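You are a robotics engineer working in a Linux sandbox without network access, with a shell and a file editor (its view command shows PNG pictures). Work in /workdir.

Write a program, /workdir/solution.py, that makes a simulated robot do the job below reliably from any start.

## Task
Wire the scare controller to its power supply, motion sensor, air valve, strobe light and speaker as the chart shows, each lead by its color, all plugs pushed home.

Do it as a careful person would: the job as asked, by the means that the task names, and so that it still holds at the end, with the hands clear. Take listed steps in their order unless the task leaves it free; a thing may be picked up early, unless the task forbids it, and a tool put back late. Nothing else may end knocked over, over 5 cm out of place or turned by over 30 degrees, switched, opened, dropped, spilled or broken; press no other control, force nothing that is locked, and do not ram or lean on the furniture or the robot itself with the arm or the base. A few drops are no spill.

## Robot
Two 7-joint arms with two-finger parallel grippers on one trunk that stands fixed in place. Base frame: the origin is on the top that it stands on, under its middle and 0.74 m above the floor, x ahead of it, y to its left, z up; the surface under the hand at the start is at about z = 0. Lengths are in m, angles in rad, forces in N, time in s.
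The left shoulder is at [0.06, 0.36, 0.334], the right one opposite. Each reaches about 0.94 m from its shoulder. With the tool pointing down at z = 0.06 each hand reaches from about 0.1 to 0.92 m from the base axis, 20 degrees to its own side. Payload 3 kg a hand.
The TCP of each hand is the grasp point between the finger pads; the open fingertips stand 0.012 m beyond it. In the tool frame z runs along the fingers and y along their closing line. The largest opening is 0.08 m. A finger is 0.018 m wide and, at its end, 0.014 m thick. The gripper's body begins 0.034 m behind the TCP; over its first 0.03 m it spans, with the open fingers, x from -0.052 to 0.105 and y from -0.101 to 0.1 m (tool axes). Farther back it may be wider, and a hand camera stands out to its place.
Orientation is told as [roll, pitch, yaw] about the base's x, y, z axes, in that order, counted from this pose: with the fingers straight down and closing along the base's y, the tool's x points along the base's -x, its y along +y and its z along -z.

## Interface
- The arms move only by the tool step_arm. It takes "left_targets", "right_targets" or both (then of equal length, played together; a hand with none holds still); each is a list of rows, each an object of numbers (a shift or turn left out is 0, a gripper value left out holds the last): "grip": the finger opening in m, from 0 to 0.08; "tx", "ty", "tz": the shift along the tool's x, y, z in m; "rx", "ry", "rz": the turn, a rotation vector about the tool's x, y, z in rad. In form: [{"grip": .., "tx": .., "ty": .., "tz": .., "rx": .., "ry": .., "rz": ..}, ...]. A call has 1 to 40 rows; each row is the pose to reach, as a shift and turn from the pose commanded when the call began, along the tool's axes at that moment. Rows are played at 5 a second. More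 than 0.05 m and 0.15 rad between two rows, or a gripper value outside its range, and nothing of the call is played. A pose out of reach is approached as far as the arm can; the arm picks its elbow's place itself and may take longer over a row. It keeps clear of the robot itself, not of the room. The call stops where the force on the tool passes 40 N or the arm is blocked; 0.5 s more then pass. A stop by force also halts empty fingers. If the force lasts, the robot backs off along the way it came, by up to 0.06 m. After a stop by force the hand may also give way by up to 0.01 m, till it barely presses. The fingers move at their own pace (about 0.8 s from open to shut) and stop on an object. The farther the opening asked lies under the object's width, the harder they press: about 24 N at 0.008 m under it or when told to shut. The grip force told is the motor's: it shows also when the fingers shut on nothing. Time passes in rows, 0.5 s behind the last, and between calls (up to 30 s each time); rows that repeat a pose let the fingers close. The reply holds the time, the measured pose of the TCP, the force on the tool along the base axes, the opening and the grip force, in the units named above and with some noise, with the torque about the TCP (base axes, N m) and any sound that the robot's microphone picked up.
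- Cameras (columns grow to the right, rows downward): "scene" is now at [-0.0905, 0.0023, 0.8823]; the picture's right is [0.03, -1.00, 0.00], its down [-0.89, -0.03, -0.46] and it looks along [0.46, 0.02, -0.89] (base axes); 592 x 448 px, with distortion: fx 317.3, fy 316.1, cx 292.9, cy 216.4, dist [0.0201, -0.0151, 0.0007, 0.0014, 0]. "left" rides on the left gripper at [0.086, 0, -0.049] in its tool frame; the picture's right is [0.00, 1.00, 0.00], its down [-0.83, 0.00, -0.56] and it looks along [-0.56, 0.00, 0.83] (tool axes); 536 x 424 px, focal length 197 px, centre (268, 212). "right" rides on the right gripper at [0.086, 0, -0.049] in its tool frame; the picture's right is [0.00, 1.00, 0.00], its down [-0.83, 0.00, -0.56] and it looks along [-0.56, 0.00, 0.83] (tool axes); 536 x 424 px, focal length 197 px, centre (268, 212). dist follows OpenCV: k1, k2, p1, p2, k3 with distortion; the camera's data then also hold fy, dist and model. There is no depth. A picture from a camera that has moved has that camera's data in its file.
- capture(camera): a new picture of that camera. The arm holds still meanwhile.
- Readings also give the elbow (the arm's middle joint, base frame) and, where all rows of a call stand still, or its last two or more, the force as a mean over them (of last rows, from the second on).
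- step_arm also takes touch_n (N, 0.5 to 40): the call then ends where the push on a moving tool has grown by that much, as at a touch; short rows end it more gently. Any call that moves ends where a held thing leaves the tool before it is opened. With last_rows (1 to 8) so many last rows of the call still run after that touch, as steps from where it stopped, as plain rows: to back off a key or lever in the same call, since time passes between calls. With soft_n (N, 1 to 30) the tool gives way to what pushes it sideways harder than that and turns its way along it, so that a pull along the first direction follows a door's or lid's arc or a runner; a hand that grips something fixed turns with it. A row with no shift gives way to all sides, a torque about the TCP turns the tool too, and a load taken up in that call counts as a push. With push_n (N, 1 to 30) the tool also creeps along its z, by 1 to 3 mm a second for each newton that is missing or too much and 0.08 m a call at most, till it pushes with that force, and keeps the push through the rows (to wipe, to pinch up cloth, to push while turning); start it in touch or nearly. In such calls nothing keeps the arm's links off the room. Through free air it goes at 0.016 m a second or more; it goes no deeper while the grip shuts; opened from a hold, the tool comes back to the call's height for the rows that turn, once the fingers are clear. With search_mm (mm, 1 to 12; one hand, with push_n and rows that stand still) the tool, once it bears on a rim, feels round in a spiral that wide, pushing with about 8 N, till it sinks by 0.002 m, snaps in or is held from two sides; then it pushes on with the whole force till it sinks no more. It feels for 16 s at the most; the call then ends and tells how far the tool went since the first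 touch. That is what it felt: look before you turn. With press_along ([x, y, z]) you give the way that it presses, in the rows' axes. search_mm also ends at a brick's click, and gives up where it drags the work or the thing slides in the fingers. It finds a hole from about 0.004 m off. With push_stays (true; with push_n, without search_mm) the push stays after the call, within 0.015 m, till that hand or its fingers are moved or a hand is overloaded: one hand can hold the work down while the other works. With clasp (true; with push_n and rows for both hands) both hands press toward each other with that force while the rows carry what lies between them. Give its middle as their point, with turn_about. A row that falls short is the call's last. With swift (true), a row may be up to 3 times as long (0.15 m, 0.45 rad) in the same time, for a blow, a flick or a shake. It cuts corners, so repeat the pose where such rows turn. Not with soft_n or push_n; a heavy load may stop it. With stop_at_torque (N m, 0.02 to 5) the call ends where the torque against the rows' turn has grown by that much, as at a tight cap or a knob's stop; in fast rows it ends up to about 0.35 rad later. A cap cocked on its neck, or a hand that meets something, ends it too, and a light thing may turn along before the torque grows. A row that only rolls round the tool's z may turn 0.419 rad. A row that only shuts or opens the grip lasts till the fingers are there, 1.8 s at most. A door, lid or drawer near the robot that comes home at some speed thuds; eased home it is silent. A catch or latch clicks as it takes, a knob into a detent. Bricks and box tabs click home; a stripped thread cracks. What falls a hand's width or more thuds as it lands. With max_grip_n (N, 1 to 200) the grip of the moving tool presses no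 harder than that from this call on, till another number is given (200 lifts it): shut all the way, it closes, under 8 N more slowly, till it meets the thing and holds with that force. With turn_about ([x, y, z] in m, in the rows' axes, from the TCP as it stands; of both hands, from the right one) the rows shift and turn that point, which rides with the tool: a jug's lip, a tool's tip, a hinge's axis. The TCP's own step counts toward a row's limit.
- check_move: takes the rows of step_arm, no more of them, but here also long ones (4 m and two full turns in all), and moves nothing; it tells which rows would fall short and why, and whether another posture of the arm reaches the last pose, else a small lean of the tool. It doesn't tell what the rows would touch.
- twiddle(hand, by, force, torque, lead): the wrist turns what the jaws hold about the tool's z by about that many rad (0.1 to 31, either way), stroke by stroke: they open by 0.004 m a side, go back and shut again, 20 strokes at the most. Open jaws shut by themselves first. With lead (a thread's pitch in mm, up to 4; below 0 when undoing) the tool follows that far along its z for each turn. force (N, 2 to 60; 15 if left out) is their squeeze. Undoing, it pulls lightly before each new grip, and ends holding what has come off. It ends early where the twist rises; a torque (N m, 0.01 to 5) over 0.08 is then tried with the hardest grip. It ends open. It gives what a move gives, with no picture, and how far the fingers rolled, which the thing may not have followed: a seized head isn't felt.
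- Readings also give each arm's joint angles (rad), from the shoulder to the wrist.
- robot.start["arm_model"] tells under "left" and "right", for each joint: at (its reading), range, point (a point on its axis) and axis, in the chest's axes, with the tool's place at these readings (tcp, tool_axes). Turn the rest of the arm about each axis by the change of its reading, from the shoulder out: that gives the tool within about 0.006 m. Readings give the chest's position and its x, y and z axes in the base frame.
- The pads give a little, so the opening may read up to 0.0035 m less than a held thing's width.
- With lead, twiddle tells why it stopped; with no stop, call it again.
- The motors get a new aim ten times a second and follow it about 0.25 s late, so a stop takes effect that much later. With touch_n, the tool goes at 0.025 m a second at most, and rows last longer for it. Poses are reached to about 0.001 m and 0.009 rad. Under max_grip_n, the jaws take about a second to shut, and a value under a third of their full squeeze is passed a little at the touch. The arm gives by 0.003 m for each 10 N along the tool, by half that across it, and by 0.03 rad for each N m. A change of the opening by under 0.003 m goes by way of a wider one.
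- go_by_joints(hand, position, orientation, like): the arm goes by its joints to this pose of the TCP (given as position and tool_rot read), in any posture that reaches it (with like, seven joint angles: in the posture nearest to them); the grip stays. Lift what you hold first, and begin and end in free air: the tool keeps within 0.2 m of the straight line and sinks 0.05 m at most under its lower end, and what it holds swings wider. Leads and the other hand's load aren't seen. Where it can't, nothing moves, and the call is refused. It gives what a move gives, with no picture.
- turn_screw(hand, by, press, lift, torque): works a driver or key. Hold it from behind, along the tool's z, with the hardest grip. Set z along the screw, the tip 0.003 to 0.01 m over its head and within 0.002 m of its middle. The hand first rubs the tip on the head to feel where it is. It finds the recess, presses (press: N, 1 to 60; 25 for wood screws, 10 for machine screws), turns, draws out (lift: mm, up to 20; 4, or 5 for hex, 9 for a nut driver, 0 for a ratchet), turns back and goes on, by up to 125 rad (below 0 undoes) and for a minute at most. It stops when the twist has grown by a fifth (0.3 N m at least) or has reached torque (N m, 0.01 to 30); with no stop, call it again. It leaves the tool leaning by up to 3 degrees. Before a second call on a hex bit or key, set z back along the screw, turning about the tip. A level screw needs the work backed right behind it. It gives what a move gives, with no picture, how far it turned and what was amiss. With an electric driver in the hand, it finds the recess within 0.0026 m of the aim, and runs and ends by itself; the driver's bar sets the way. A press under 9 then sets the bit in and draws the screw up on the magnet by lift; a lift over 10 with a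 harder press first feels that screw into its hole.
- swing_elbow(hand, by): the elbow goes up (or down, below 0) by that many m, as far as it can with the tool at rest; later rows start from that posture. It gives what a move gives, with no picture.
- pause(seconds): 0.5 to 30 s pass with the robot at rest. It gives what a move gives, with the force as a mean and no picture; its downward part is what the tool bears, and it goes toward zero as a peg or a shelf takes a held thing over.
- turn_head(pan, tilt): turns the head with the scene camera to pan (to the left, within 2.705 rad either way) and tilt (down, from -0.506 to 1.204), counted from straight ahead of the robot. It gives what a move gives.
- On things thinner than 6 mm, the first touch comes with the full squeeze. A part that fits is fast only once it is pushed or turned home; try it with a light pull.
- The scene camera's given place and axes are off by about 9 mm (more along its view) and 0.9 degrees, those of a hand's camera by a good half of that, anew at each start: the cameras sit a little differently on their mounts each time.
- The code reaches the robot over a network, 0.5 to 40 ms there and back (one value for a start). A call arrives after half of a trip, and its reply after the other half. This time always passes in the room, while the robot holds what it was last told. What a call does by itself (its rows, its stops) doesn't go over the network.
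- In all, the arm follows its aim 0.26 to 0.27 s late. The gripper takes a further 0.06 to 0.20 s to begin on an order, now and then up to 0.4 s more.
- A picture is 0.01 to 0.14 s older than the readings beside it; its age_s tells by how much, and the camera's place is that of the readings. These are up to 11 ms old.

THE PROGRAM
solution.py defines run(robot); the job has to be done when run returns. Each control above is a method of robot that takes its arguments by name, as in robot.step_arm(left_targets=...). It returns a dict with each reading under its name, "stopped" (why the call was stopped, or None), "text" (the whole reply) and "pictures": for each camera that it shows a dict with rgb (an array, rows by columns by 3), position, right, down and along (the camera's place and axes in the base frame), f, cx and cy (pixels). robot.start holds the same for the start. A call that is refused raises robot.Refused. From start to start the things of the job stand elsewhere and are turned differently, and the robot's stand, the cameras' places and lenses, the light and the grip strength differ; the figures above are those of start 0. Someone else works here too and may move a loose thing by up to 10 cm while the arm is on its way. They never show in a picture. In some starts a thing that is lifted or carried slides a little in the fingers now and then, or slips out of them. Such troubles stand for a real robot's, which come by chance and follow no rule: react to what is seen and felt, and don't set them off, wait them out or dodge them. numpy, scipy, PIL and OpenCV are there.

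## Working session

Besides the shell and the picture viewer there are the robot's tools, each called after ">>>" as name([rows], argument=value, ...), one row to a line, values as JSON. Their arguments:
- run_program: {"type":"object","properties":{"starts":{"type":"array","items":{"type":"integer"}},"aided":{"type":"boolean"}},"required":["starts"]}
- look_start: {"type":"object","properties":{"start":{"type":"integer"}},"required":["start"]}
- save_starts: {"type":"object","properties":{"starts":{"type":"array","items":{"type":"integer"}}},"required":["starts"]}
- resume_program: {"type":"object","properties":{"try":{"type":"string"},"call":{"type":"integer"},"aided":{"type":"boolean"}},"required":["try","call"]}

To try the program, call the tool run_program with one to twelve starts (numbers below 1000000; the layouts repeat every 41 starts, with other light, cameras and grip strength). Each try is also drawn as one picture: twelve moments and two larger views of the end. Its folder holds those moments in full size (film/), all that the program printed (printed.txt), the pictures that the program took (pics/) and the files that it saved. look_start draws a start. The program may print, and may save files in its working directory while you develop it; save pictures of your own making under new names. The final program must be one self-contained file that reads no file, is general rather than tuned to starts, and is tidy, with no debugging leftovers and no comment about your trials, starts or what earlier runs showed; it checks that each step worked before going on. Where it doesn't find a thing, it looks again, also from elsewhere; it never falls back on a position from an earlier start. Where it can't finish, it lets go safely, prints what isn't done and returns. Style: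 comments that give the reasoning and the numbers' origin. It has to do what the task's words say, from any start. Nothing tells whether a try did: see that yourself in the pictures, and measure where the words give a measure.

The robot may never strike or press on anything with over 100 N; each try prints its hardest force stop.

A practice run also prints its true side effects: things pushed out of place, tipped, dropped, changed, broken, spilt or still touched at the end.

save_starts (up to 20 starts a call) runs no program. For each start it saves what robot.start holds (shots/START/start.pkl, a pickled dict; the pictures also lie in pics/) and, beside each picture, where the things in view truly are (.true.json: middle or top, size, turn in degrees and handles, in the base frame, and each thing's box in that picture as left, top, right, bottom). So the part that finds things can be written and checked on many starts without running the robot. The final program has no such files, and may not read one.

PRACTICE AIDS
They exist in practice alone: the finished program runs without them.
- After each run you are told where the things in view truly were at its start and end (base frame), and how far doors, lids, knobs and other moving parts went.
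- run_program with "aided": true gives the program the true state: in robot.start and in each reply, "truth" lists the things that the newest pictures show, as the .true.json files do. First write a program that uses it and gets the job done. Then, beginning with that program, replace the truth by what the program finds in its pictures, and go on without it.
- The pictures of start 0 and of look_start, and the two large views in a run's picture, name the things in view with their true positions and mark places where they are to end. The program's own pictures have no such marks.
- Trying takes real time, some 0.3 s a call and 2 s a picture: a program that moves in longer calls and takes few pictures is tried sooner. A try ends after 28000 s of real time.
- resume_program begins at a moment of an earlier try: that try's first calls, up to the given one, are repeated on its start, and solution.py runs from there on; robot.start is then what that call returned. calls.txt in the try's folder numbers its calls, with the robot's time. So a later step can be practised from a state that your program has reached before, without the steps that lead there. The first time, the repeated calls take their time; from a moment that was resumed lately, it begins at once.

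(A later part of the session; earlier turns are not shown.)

View /workdir/tmp/a.png

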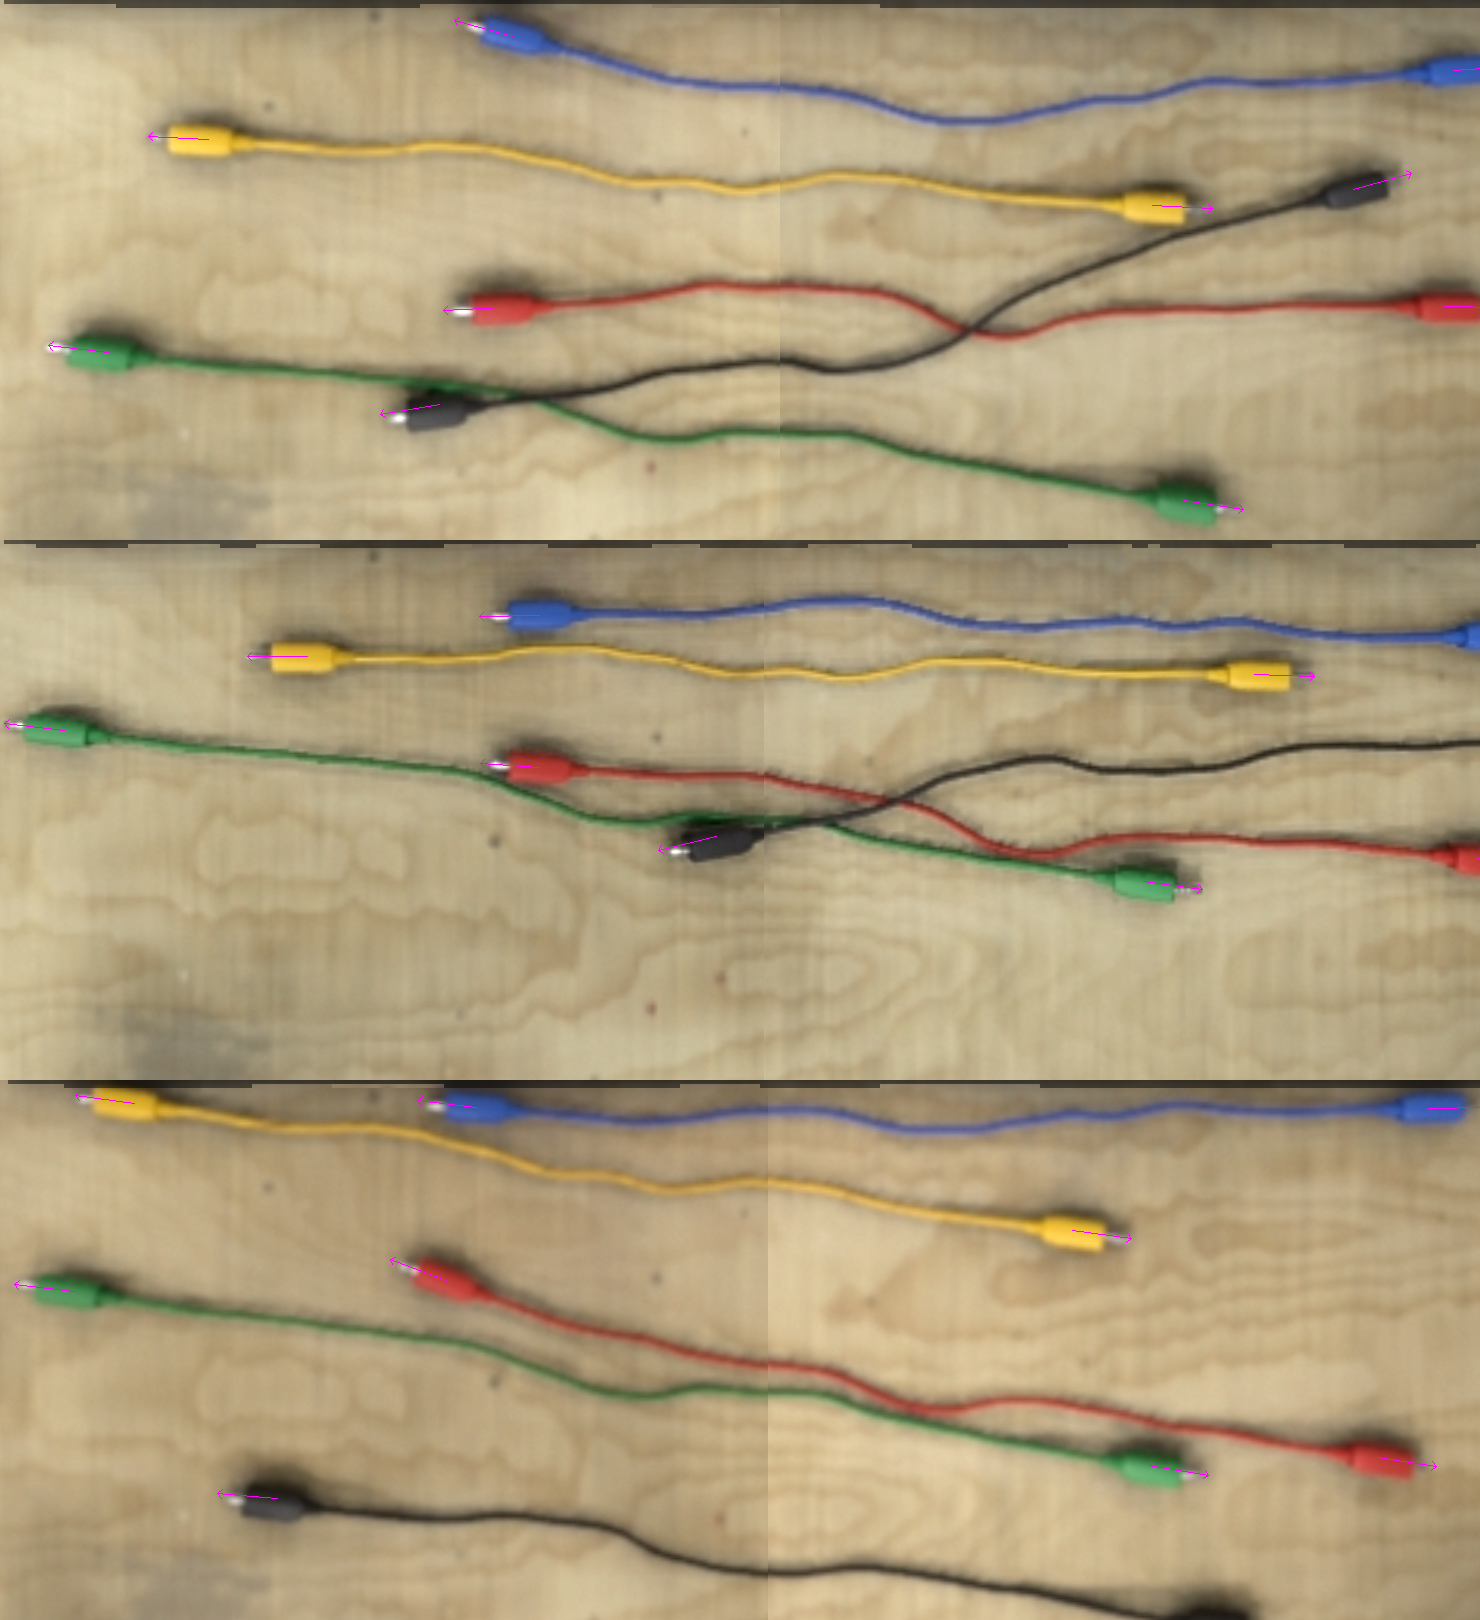

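View /workdir/runs/017_start5/film.png

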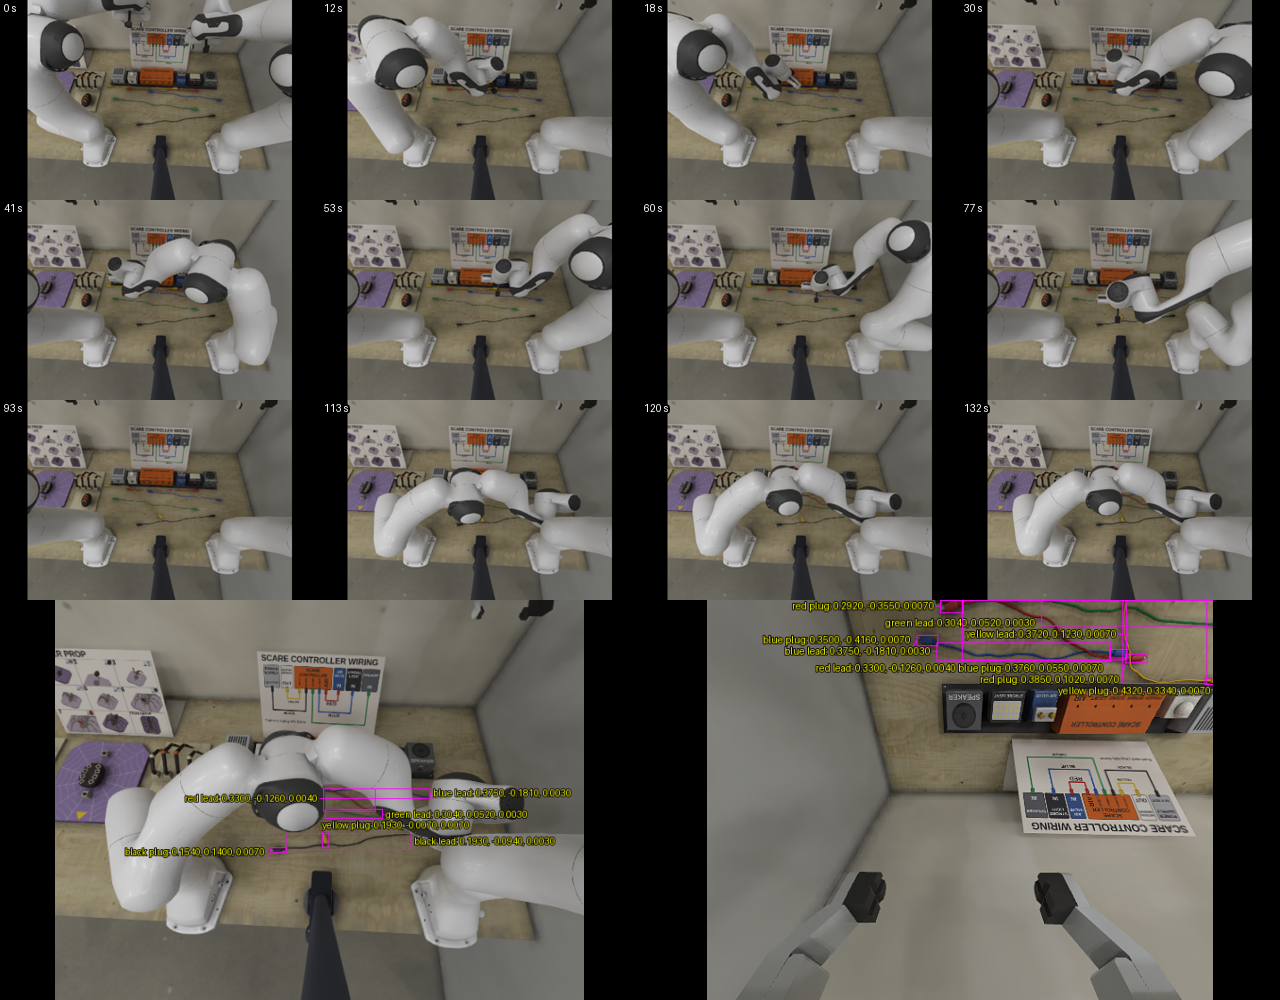

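```bash
cd /workdir/dev; ls; wc -l p*.py old5/*; cat build.sh
```

```text
all.py
build.sh
harness.py
lib.py
logs.py
old4
old5
p1_geom.py
p2_board.py
p3_leads.py
p4_bench.py
p5_hand.py
p6_plan.py
p7_job.py
seat.py
show.py
t1.py
t10.py
t11.py
t12.py
t13.py
t14.py
t15.py
t16.py
t17.py
t18.py
t19.py
t2.py
t20.py
t21.py
t22.py
t23.py
t24.py
t25.py
t26.py
t27.py
t28.py
t29.py
t3.py
t30.py
t4.py
t5.py
t6.py
t7.py
t8.py
t9.py
t_board.py
x_collect.py
x_reach.py
   175 p1_geom.py
    99 p2_board.py
   190 p3_leads.py
   134 p4_bench.py
   163 p5_hand.py
   428 p6_plan.py
   462 p7_job.py
    64 old5/harness.py
   167 old5/p1_geom.py
    99 old5/p2_board.py
   190 old5/p3_leads.py
   134 old5/p4_bench.py
   152 old5/p5_hand.py
   342 old5/p6_plan.py
   471 old5/p7_job.py
  3270 total
cd /workdir/dev
cat p1_geom.py p2_board.py p3_leads.py p4_bench.py p5_hand.py p6_plan.py p7_job.py > all.py
if [ "$1" = final ]; then grep -v -E '^\s*(dbg|note)\(|# dbg\(' all.py > ../solution.py; else cat all.py harness.py > ../solution.py; fi
python3 -m py_compile ../solution.py
```

```bash
cd /workdir/dev; cat p7_job.py
```

```text
# ---------------------------------------------------------------- the job
DOWNWARD = -0.594    # at this lean the hand's camera looks straight down
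SNAG_N = 4.0         # a lead weighs next to nothing, and 7.5 N pull a plug out of its socket
HOME_N = 20.0        # a plug that is well in line goes home with 9 N
ALL_SOCKETS = frozenset(range(len(SOCKETS)))


class Job:
    def __init__(self, robot):
        self.robot, self.reading = robot, robot.start
        self.hands = [Hand(self, "left", 1), Hand(self, "right", -1)]
        self.hand = None                 # the one at work; the other waits up at its side
        self.board = self.wiring = self.ways = None
        self.taken_at = None             # the pose in which the held lead was picked up
        self.awkward = []                # the spots where taking a cable went wrong
        self.tried = set()               # the sockets to which a plug has been brought,
        self.filled = set()              # those in which it sits,
        self.felt = set()                # those checked by touch since a lead was last moved,
        self.caught = set()              # and those whose plug is known to lie under a lead
        self.mishaps = collections.Counter()

    # ---- getting about
    def over_board(self, x, y, z, yaw=0.0, lean=0.0):
        return make_pose(self.board.to_base([x, y, z]), self.board.yaw + yaw, lean)

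    def park(self, hand):
        if hand.pose[1] * hand.side < 0.0:
            hand.travel(make_pose([0.42, 0.06 * hand.side, 0.30]))
        hand.travel(make_pose([0.50, 0.33 * hand.side, 0.55]))

    def use(self, hand):
        """Only one arm at a time is over the bench, mostly on the other's side: there it has
        room to lean and turn, while close to its own base it has not."""
        if hand is not self.hand:
            if self.hand:
                self.park(self.hand)
            self.hand = hand
            hand.travel(make_pose([0.42, 0.06 * hand.side, 0.30]))

    def look_from(self, pose, hold=2):
        self.hand.try_move(pose, grip=0.08, hold=hold)
        return self.hand.look()

    # ---- learning the place
    def find_board(self):
        for hand in self.hands:
            self.park(hand)
        self.board = rough_board(View(self.robot.start["pictures"]["scene"]))
        for pan in (0.0, 0.4, -0.4):
            if self.board is None:
                self.reading = self.robot.turn_head(pan=pan, tilt=1.05)
                picture = self.robot.capture(camera="scene")["pictures"]["scene"]
                self.board = rough_board(View(picture))
        if self.board is None:
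            raise Trouble("the controller is not in sight")

    def calibrate(self):
        """Measure the board and each hand camera's true mount on the empty sockets.  A mount's
        shift shows only when the hand turns, hence the slanted views."""
        sightings = []

        def sight(pose, rough=False):
            view = self.look_from(pose, hold=3)
            sockets = sight_sockets(view, self.board, rough)
            if len(sockets) >= 3:
                sightings.append((self.hand.name, view.picture, sockets))
                self.board, mounts, miss = adjust(self.board, sightings)
                dbg("sockets", list(sockets), self.board.origin, self.board.yaw, mounts[self.hand.name] * 1000, miss)
                for hand in self.hands:
                    hand.mount = mounts[hand.name]
            return len(sockets) >= 3

        for hand in self.hands:
            self.use(hand)
            side = -hand.side
            self.read_wiring()
            if not any(sight(self.over_board(x, y, 0.15, 0.0, 0.2), rough=True)
                       for x, y in ((-0.05, 0.0), (-0.02, 0.02), (-0.08, -0.02))):
                raise Trouble("the controller's sockets are not in sight")
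            views = [(-0.03, 0.04 * side, 0.115, -0.7 * side, 0.35), (-0.10, 0.0, 0.11, 0.0, -0.2),
                     (-0.03, -0.04 * side, 0.115, 0.7 * side, 0.35),
                     (-0.04, 0.21 * side - 0.03, 0.11, 0.0, 0.3)]
            if sum(sight(self.over_board(*view)) for view in views) < 3:
                raise Trouble("too few sockets were seen to measure the board")
            hand.elbow_room = self.board.from_base(shoulder(hand.side))[1] > WALL_Y + 0.25
        if self.wiring is None:
            raise Trouble("the chart could not be read")
        self.ways = {socket: ways_to_socket(self.board, socket, self.hands)
                     for socket in ALL_SOCKETS}

    def read_wiring(self):
        for x, y in ((0.0, 0.0), (0.02, -0.04), (0.02, 0.04), (-0.03, 0.0)):
            if self.wiring is None:
                view = self.look_from(self.over_board(x, y, 0.24, 0.0, 0.7), 0)
                self.wiring = read_chart(view, self.board)

    def colour_of(self, socket):
        return next(colour for colour, sockets in self.wiring.items() if socket in sockets)

    def survey(self):
        """Two views from 0.3 m straight above cover the bench; a vain look shifts the next."""
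        nudge = 0.03 * np.sin(2.0 * self.mishaps["look"])
        poses = [self.over_board(-0.03 - abs(nudge), y + nudge, HIGH_Z, 0.0, DOWNWARD)
                 for y in (0.13, -0.22)]
        for pose in poses:
            pose[1] = self.hand.side * max(self.hand.side * pose[1], -0.22)      # within reach
        poses.sort(key=lambda pose: abs(pose[1] - self.hand.pose[1]))
        self.hand.travel(poses[0])
        return [self.look_from(pose) for pose in poses]

    def look_down_on(self, point, first):
        """A view from some 0.2 m straight above the point, by the first hand if it gets there;
        None if neither does."""
        hands = sorted(self.hands, key=lambda hand: hand is not first)
        for hand, turn, lean in itertools.product(hands, (0.0, 0.8, 1.6), (DOWNWARD, -0.3, 0.0)):
            pose = make_pose(point, -hand.side * turn, lean)
            pose = at_height(shifted(pose, -tool_axes(pose) @ CAMERA), 0.14)
            if (hand.reaches(pose, 0.015) and not hand.strain(pose)
                    and Obstacles(self.board).gap(pose, 0.08) > 0.01):
                self.use(hand)
                return self.look_from(pose)
        return None

    # ---- choosing
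    def loose_ends(self, bench, colour):
        """(plug, socket) for the lead's free ends: the left plug goes to the left socket."""
        sockets = [socket for socket in self.wiring[colour] if socket not in self.filled]
        plugs = bench.plugs[colour][:len(sockets)]
        if len(plugs) < len(sockets):
            # A plug is hidden.  It is taken to lie where its cable goes out of sight.
            if plugs:
                start = plugs[0].place([-0.025, 0.0, 0.0])
            elif len(sockets) == 1:
                mate = sum(self.wiring[colour]) - sockets[0]
                start = self.board.entry(mate)
            else:
                start = self.board.to_base(GRID.reshape(-1, 3)[bench.maps[colour].argmax()])
            course = bench.trace(colour, start)
            if len(course) < 20:
                return []
            dx, dy, _ = course[-1] - course[-10]
            end = Plug(colour, course[-1], turn_z(np.arctan2(dy, dx)))
            plugs = plugs + [end.changed([0.025, 0, 0, 0, 0, 0])]
        return list(zip(sorted(plugs, key=lambda plug: -plug.centre[1]), sockets))

    def choose(self, bench):
        """The step that costs least, counting what it leaves to be done; None if there is none."""
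        ends = {socket: plug for colour in HUES for plug, socket in self.loose_ends(bench, colour)}
        outlook = Outlook(self, bench, ends)
        planner = functools.lru_cache(None)(lambda socket: Planner(self, outlook, socket))
        options = []                     # (the least that it can cost, a toll, the socket)
        for socket in ends:
            toll = 0.8 + 0.3 * self.mishaps[socket, "moved"]     # for a move, which is a detour
            options += [(outlook.to_go(outlook.now | {socket}), 0.0, socket),
                        (outlook.to_go(outlook.now, socket) + toll, toll, socket)]
        best = None
        for sequel, toll, socket in sorted(options):
            if best and best.cost <= sequel:
                break
            step = planner(socket).lay_elsewhere() if toll else planner(socket).plug_in()
            if step:
                if toll:
                    after = Outlook(self, bench, {**ends, socket: step.laid})
                    sequel = toll + after.to_go(after.now)
                step.cost += sequel
                best = step if not best or step.cost < best.cost else best
            dbg("option", ends[socket].colour, socket, ends[socket].centre, round(np.degrees(ends[socket].yaw)), "m%.2f c%.2f" % (ends[socket].match, ends[socket].covered), "pin", planner(socket).pinned_at, "move" if toll else "in", "%.2f" % sequel, step and ("%.2f" % step.cost, step.grasp.kind, step.grasp.hand.name, step.laid and step.laid.centre[:2]))
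        return best

    def plan(self, views):
        """The next step, or None.  Once leads hang in the air, only a view from straight above
        shows what lies under them, so the choice is thought over again with such views."""
        for looks in range(4):
            bench = Bench(views, self.board)
            step = self.choose(bench)
            if step:
                things = [(step.plug, 0.15), (step.thing, 0.3)] if self.filled else []
            else:
                things = [(plug, 0.15) for colour in HUES for plug, _ in self.loose_ends(bench, colour)]
            unsure = [thing.centre for thing, most in things
                      if min(view.slant(thing.centre) for view in views) > most]
            if not unsure or looks == 3:
                break
            view = self.look_down_on(unsure[0], step.grasp.hand if step else self.hand)
            if view is None:
                note("no top view")
                break
            views = views + [view]
        return step

    # ---- handling
    def aim(self, step, views):
        """The thing to be taken, as the close views show it."""
        thing = step.thing
        if step.grasp.kind == CABLE:
            across = np.linspace(-0.008, 0.008, 33)
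            points = thing.place(patch_of(np.linspace(-0.006, 0.006, 7), across))
            own = views[-1].sample(views[-1].shares[thing.colour], points).mean(axis=0)
            if own.max() < 0.5:
                raise Trouble("the cable is not where it was")
            return thing.changed([0.0, np.average(across, weights=own ** 2), 0.0, 0.0, 0.0, 0.0])
        # One view can't tell height from distance; two, from different heights, can.
        spread = (0.003, 0.003, 0.002, 0.2, 0.1, 0.1) if len(views) > 1 else LYING
        guess = Plug(thing.colour, [*thing.centre[:2], 0.0075], turn_z(thing.yaw))
        plug = fit_plug(views, guess, spread)
        dbg("aim", len(views), plug.centre, np.degrees([plug.yaw, np.arcsin(plug.axes[2, 0])]), "m%.2f c%.2f" % (plug.match, plug.covered), truth_near(plug))
        if plug.match < 0.6 or np.linalg.norm(plug.centre - thing.centre) > 0.012:
            raise Trouble("the plug is not where it was")
        plug.centre[2] = max(plug.centre[2], PLUG_HALF_WIDTH)
        return plug

    def check_reach(self, step):
        """Ask the robot itself whether the arm can make the whole step."""
        hand, pose = self.hand, step.grasp.pose(step.thing, step.yaw)
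        route = [shifted(pose, [0.0, 0.0, 0.09]), pose, step.place]
        if step.place is None:
            held = in_tool_axes(step.thing, pose)
            route[2:] = [route[0], self.inspection_pose(step.socket)] + [
                socket_pose(self.board, step.socket, held, gap, step.roll)
                for gap in (STAND_OFF, -0.003)]
        # Its rows are rotation vectors, which can't tell turns of more than half a circle.
        yaws = np.array(route)[:, 3]
        if max(abs(yaws - hand.pose[3])) > 2.5:
            midway = at_height(route[0], 0.15)
            midway[3] = (min(yaws) + max(yaws)) / 2
            hand.try_move(midway)
        if not hand.can_follow(*route):
            self.mishaps[step.socket, step.grasp.kind, hand] += 2
            raise Trouble("the arm can't make that move")

    def take(self, step):
        """Come straight down on the thing, looking twice, and shut.  Gives it in tool axes."""
        hand, grasp, thing = self.hand, step.grasp, step.thing
        pose = grasp.pose(thing, step.yaw)
        views, route = [], [at_height(pose, 0.13)]
        for height in (0.09, 0.032):
            hand.move(*route, shifted(pose, [0.0, 0.0, height]), grip=grasp.opening, hold=2)
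            views.append(hand.look())
            thing = self.aim(step, views)
            pose, route = grasp.pose(thing, step.yaw), []
        hand.move(shifted(pose, [0.0, 0.0, 0.017]))
        # A cable or a plug's ends give the fingers only 3 or 4 mm to hold: these go by touch.
        deeper = 0.002 if grasp.kind in (ALONG, CABLE) else 0.0
        if hand.lower(shifted(pose, [0.0, 0.0, -deeper]), 3.0) > deeper + 0.003:
            raise Trouble("a finger landed on something")
        self.felt.clear()
        hand.grip(0.0)
        least, most = HELD_WIDTH[grasp.kind]
        if not least < hand.width < most:
            raise Trouble(f"the fingers shut to {hand.width:.4f} m")
        self.taken_at = hand.pose
        return in_tool_axes(thing, hand.pose)

    def carry(self, step, *waypoints, **options):
        """Move with the lead in hand, slowly enough to stop when it snags on another."""
        if not self.hand.try_move(*waypoints, step=0.02, touch_n=SNAG_N, **options):
            if "force on the tool" in (self.reading["stopped"] or ""):
                self.caught.add(step.socket)
                raise Trouble("it snagged on something")
            raise Trouble(self.reading["stopped"] or "a pose is out of reach")

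    def lay_down(self, step):
        """A plug is lifted over the leads that hang from the sockets; a cable is drawn along."""
        hand = self.hand
        lift = [0.0, 0.0, 0.018 if step.grasp.kind == CABLE else 0.055]
        self.mishaps[step.socket, "moved"] += 1
        self.caught.discard(step.socket)
        self.carry(step, shifted(hand.pose, lift), shifted(step.place, lift))
        hand.try_move(shifted(step.place, [0.0, 0.0, 0.014]), step=0.02)
        hand.lower(shifted(step.place, [0.0, 0.0, 0.001]))
        hand.grip(step.grasp.opening)

    def inspection_pose(self, socket):
        """In front of the socket, tipped so that the held plug shows against the bench."""
        pose = self.over_board(-0.11, SOCKET_Y[socket], CARRY_Z, 0.0, -0.5)
        for _ in range(30):
            if self.hand.reaches(pose, 0.005):
                break
            pose[1] -= 0.01 * np.sign(pose[1])
        return pose

    def inspect(self, step, held):
        """How the plug sits between the fingers now (to 0.8 mm and a degree), in tool axes."""
        view, pose = self.hand.look(), self.hand.pose
        axes = tool_axes(pose)
        # The pads centre and square the plug; it can only slide and tip between them.
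        tip = np.arctan2(held.axes[2, 0], -held.axes[0, 0])
        square = Rotation.from_euler("y", tip).as_matrix() @ DOWN
        guess = Plug(held.colour, pose[:3] + axes @ (held.centre * [1, 0, 1]), axes @ square)
        plug = fit_plug([view], guess, (0.002, 0.0005, 0.003, 0.2, 0.12, 0.02), held=True)
        dbg("held", held.centre, np.degrees(tip), "prior", truth_near(guess), "seen", truth_near(plug), "m%.2f c%.2f" % (plug.match, plug.covered))
        if plug.covered > 0.12:
            self.caught.add(step.socket)
            raise Trouble("another lead hangs over the plug")
        return in_tool_axes(plug if plug.match > 0.75 else guess, pose)

    def heard_snap(self):
        return any("snap" in sounds for sounds in self.reading["text"].split("heard:")[1:])

    def push(self, step, held):
        """Push the held plug into the socket; tells whether it was heard to snap in."""
        hand = self.hand

        def at(gap):
            return socket_pose(self.board, step.socket, held, gap, step.roll)

        askew = abs(tool_axes(at(0.0))[2] @ held.axes[:, 0]) > 0.08
        if askew or Obstacles(self.board).gap(at(0.0), 0.024) < 0.0:
            raise Trouble("the plug has tipped too far in the fingers")
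        # The joints stop a little beyond their aim, so the hand ends 1 mm off, each time in the
        # same way if it goes on in the same direction: it closes in along the pin, in stages.
        self.carry(step, at_height(at(0.04), 0.09), at(0.04))
        hand.move(at(0.03))
        hand.move(at(STAND_OFF))
        self.tried.add(step.socket)
        # The first touch is light: a firm push on the rim would tip the plug in the fingers.
        hand.try_move(at(-0.002), step=0.002, touch_n=5.0)
        dbg("pushed", (at(0)[:3] - hand.pose[:3]) * 1000, self.heard_snap())
        snapped = self.heard_snap()
        hand.press(heading(self.board.yaw), HOME_N, **({} if snapped else {"search_mm": 6.0}))
        dbg("searched", (at(0)[:3] - hand.pose[:3]) * 1000, self.heard_snap())
        if snapped or self.heard_snap():
            return True
        note("missed", ((at(0)[:3] - hand.pose[:3]) * 1000).round())
        hand.try_move(shifted(hand.pose, -0.016 * heading(self.board.yaw)), step=0.005)
        return False

    def plug_in(self, step, held):
        hand = self.hand
        # Drawing back along the cable while lifting keeps it slack.
        route = [shifted(hand.pose, [0.0, 0.0, 0.02]),
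                 at_height(shifted(hand.pose, -0.015 * step.thing.axes[:, 0]), CARRY_Z)]
        for _ in range(3):
            self.carry(step, *route, self.inspection_pose(step.socket), hold=1)
            held = self.inspect(step, held)
            if self.push(step, held):
                self.filled.add(step.socket)
                self.caught.discard(step.socket)
                hand.withdraw(0.026)
                return
            if not hand.holding:
                break
            route = [at_height(hand.pose, CARRY_Z)]
        raise Trouble("the plug did not go in")

    def press_home(self, socket):
        """Feel for the plug in this socket and push it home: a tug on a lead can draw a plug
        out by a few millimetres, without a sound and hardly to be seen."""
        ways = self.ways[socket]
        hand, lean = min(ways, key=lambda way: ways[way][1] + abs(way[1] - LEAN)
                         + 0.1 * (way[0] is not self.hand))
        opening = 0.028 - 0.003 * min(self.mishaps[socket, "press"], 2)
        self.mishaps[socket, "press"] += 1
        self.use(hand)
        # Held 5 mm farther back than for plugging in, it has room to be pushed by 10 mm.
        pose = socket_pose(self.board, socket, well_held(lean), 0.005, ways[hand, lean][0])
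        hand.move(at_height(pose, CARRY_Z), shifted(pose, [0.0, 0.0, 0.018]), grip=opening)
        if hand.lower(pose) > 0.004:
            raise Trouble("a finger landed on something")
        hand.grip(0.0)
        self.filled.discard(socket)
        if 0.011 < hand.width < 0.020:                       # up to its width across corners
            self.filled.add(socket)
            hand.press(heading(self.board.yaw), HOME_N)
            dbg("pressed", socket, (hand.pose - pose)[:3] * 1000, self.heard_snap())
            if self.heard_snap(): note("reseated", socket)  # dbg(
        else: note("absent", socket)  # dbg(
        self.felt.add(socket)
        del self.mishaps[socket, "press"]
        hand.withdraw(opening)

    def let_go(self):
        """Put a lead that is still held back where it lay, open, and lift the hand clear."""
        hand, spot, self.taken_at = self.hand, self.taken_at, None
        if hand.holding and spot is not None:
            above = shifted(spot, [0.0, 0.0, 0.014])
            at_socket = (hand.pose[2] > 0.04 and self.board.depth(hand.pose[:3]) < 0.07
                         and np.linalg.norm((hand.pose - spot)[:2]) > 0.02)
            height = CARRY_Z if at_socket else max(hand.pose[2], above[2])
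            hand.try_move(at_height(hand.pose, height), at_height(spot, height), above,
                          step=0.02, touch_n=3 * SNAG_N)
            hand.lower(at_height(hand.pose, spot[2] + 0.001))
        if hand.holding:
            hand.grip(min(hand.width + 0.008, 0.08))
        if hand.pose[2] < HIGH_Z - 0.01:
            hand.try_move(shifted(hand.pose, [0.0, 0.0, 0.02]), at_height(hand.pose, HIGH_Z))

    def carry_out(self, step):
        note("step", self.reading["clock"], step.thing.colour, step.socket, step.grasp.kind, step.grasp.hand.name[0], "in" if step.place is None else "move", round(step.cost, 2))
        dbg(step.grasp, step.yaw, step.roll)
        try:
            self.use(step.grasp.hand)
            self.check_reach(step)
            held = self.take(step)
            if step.place is None:
                self.plug_in(step, held)
            else:
                self.lay_down(step)
        except (Trouble, self.robot.Refused) as trouble:
            print(f"Once more for the {step.plug.colour} lead: {trouble}")
            self.mishaps[step.socket, step.grasp.kind] += 1
            self.awkward.append(step.thing.centre)

    def work(self):
        """One look at the bench and what follows from it; tells whether anything is left to do."""
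        views = self.survey()
        doubtful = [socket for socket in self.tried - self.felt if self.mishaps[socket, "doubt"] < 3
                    and shows_seated(views, self.board, socket, self.colour_of(socket))
                    != (socket in self.filled)]
        if doubtful: note("doubt", doubtful)  # dbg(
        self.mishaps.update((socket, "doubt") for socket in doubtful)
        if not doubtful and self.filled != ALL_SOCKETS and self.mishaps["look"] < 6:
            step = self.plan(views)
            if step:
                self.carry_out(step)
            else:
                note("no step")
                self.mishaps["look"] += 1
            return True
        # Each hand begins at the far end, so that the other is needed only for the last few.
        sockets = doubtful or [s for s in self.filled - self.felt if self.mishaps[s, "press"] < 3]
        sockets.sort(reverse=self.hand.side > 0)
        for socket in sockets:
            self.press_home(socket)
        return bool(sockets)

    def wire(self):
        for _ in range(80):              # an easy bench takes about 20 rounds
            if enough(self): return  # dbg(
            try:
                if not self.work():
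                    return
            except (Trouble, self.robot.Refused) as trouble:
                print(f"Looking again: {trouble}")
            self.let_go()


def run(robot):
    job = Job(robot)
    try:
        job.find_board()
        job.calibrate()
        job.wire()
    except (Trouble, robot.Refused) as trouble:
        print(f"Stopped: {trouble}")
    try:
        if job.hand:
            job.let_go()
            job.park(job.hand)
    except (Trouble, robot.Refused) as trouble:
        print(f"The arm could not be parked: {trouble}")
    if job.wiring is None:
        print("Not done: no lead has been plugged in.")
        return
    for socket in sorted(ALL_SOCKETS - (job.filled & job.felt)):
        state = "has not been pressed home" if socket in job.filled else "is not plugged in"
        print(f"Not done: the {job.colour_of(socket)} plug for socket {socket + 1} "
              f"from the left {state}.")
    if job.filled & job.felt == ALL_SOCKETS:
        print("All ten plugs sit where the chart shows them, and each was pressed home.")
```

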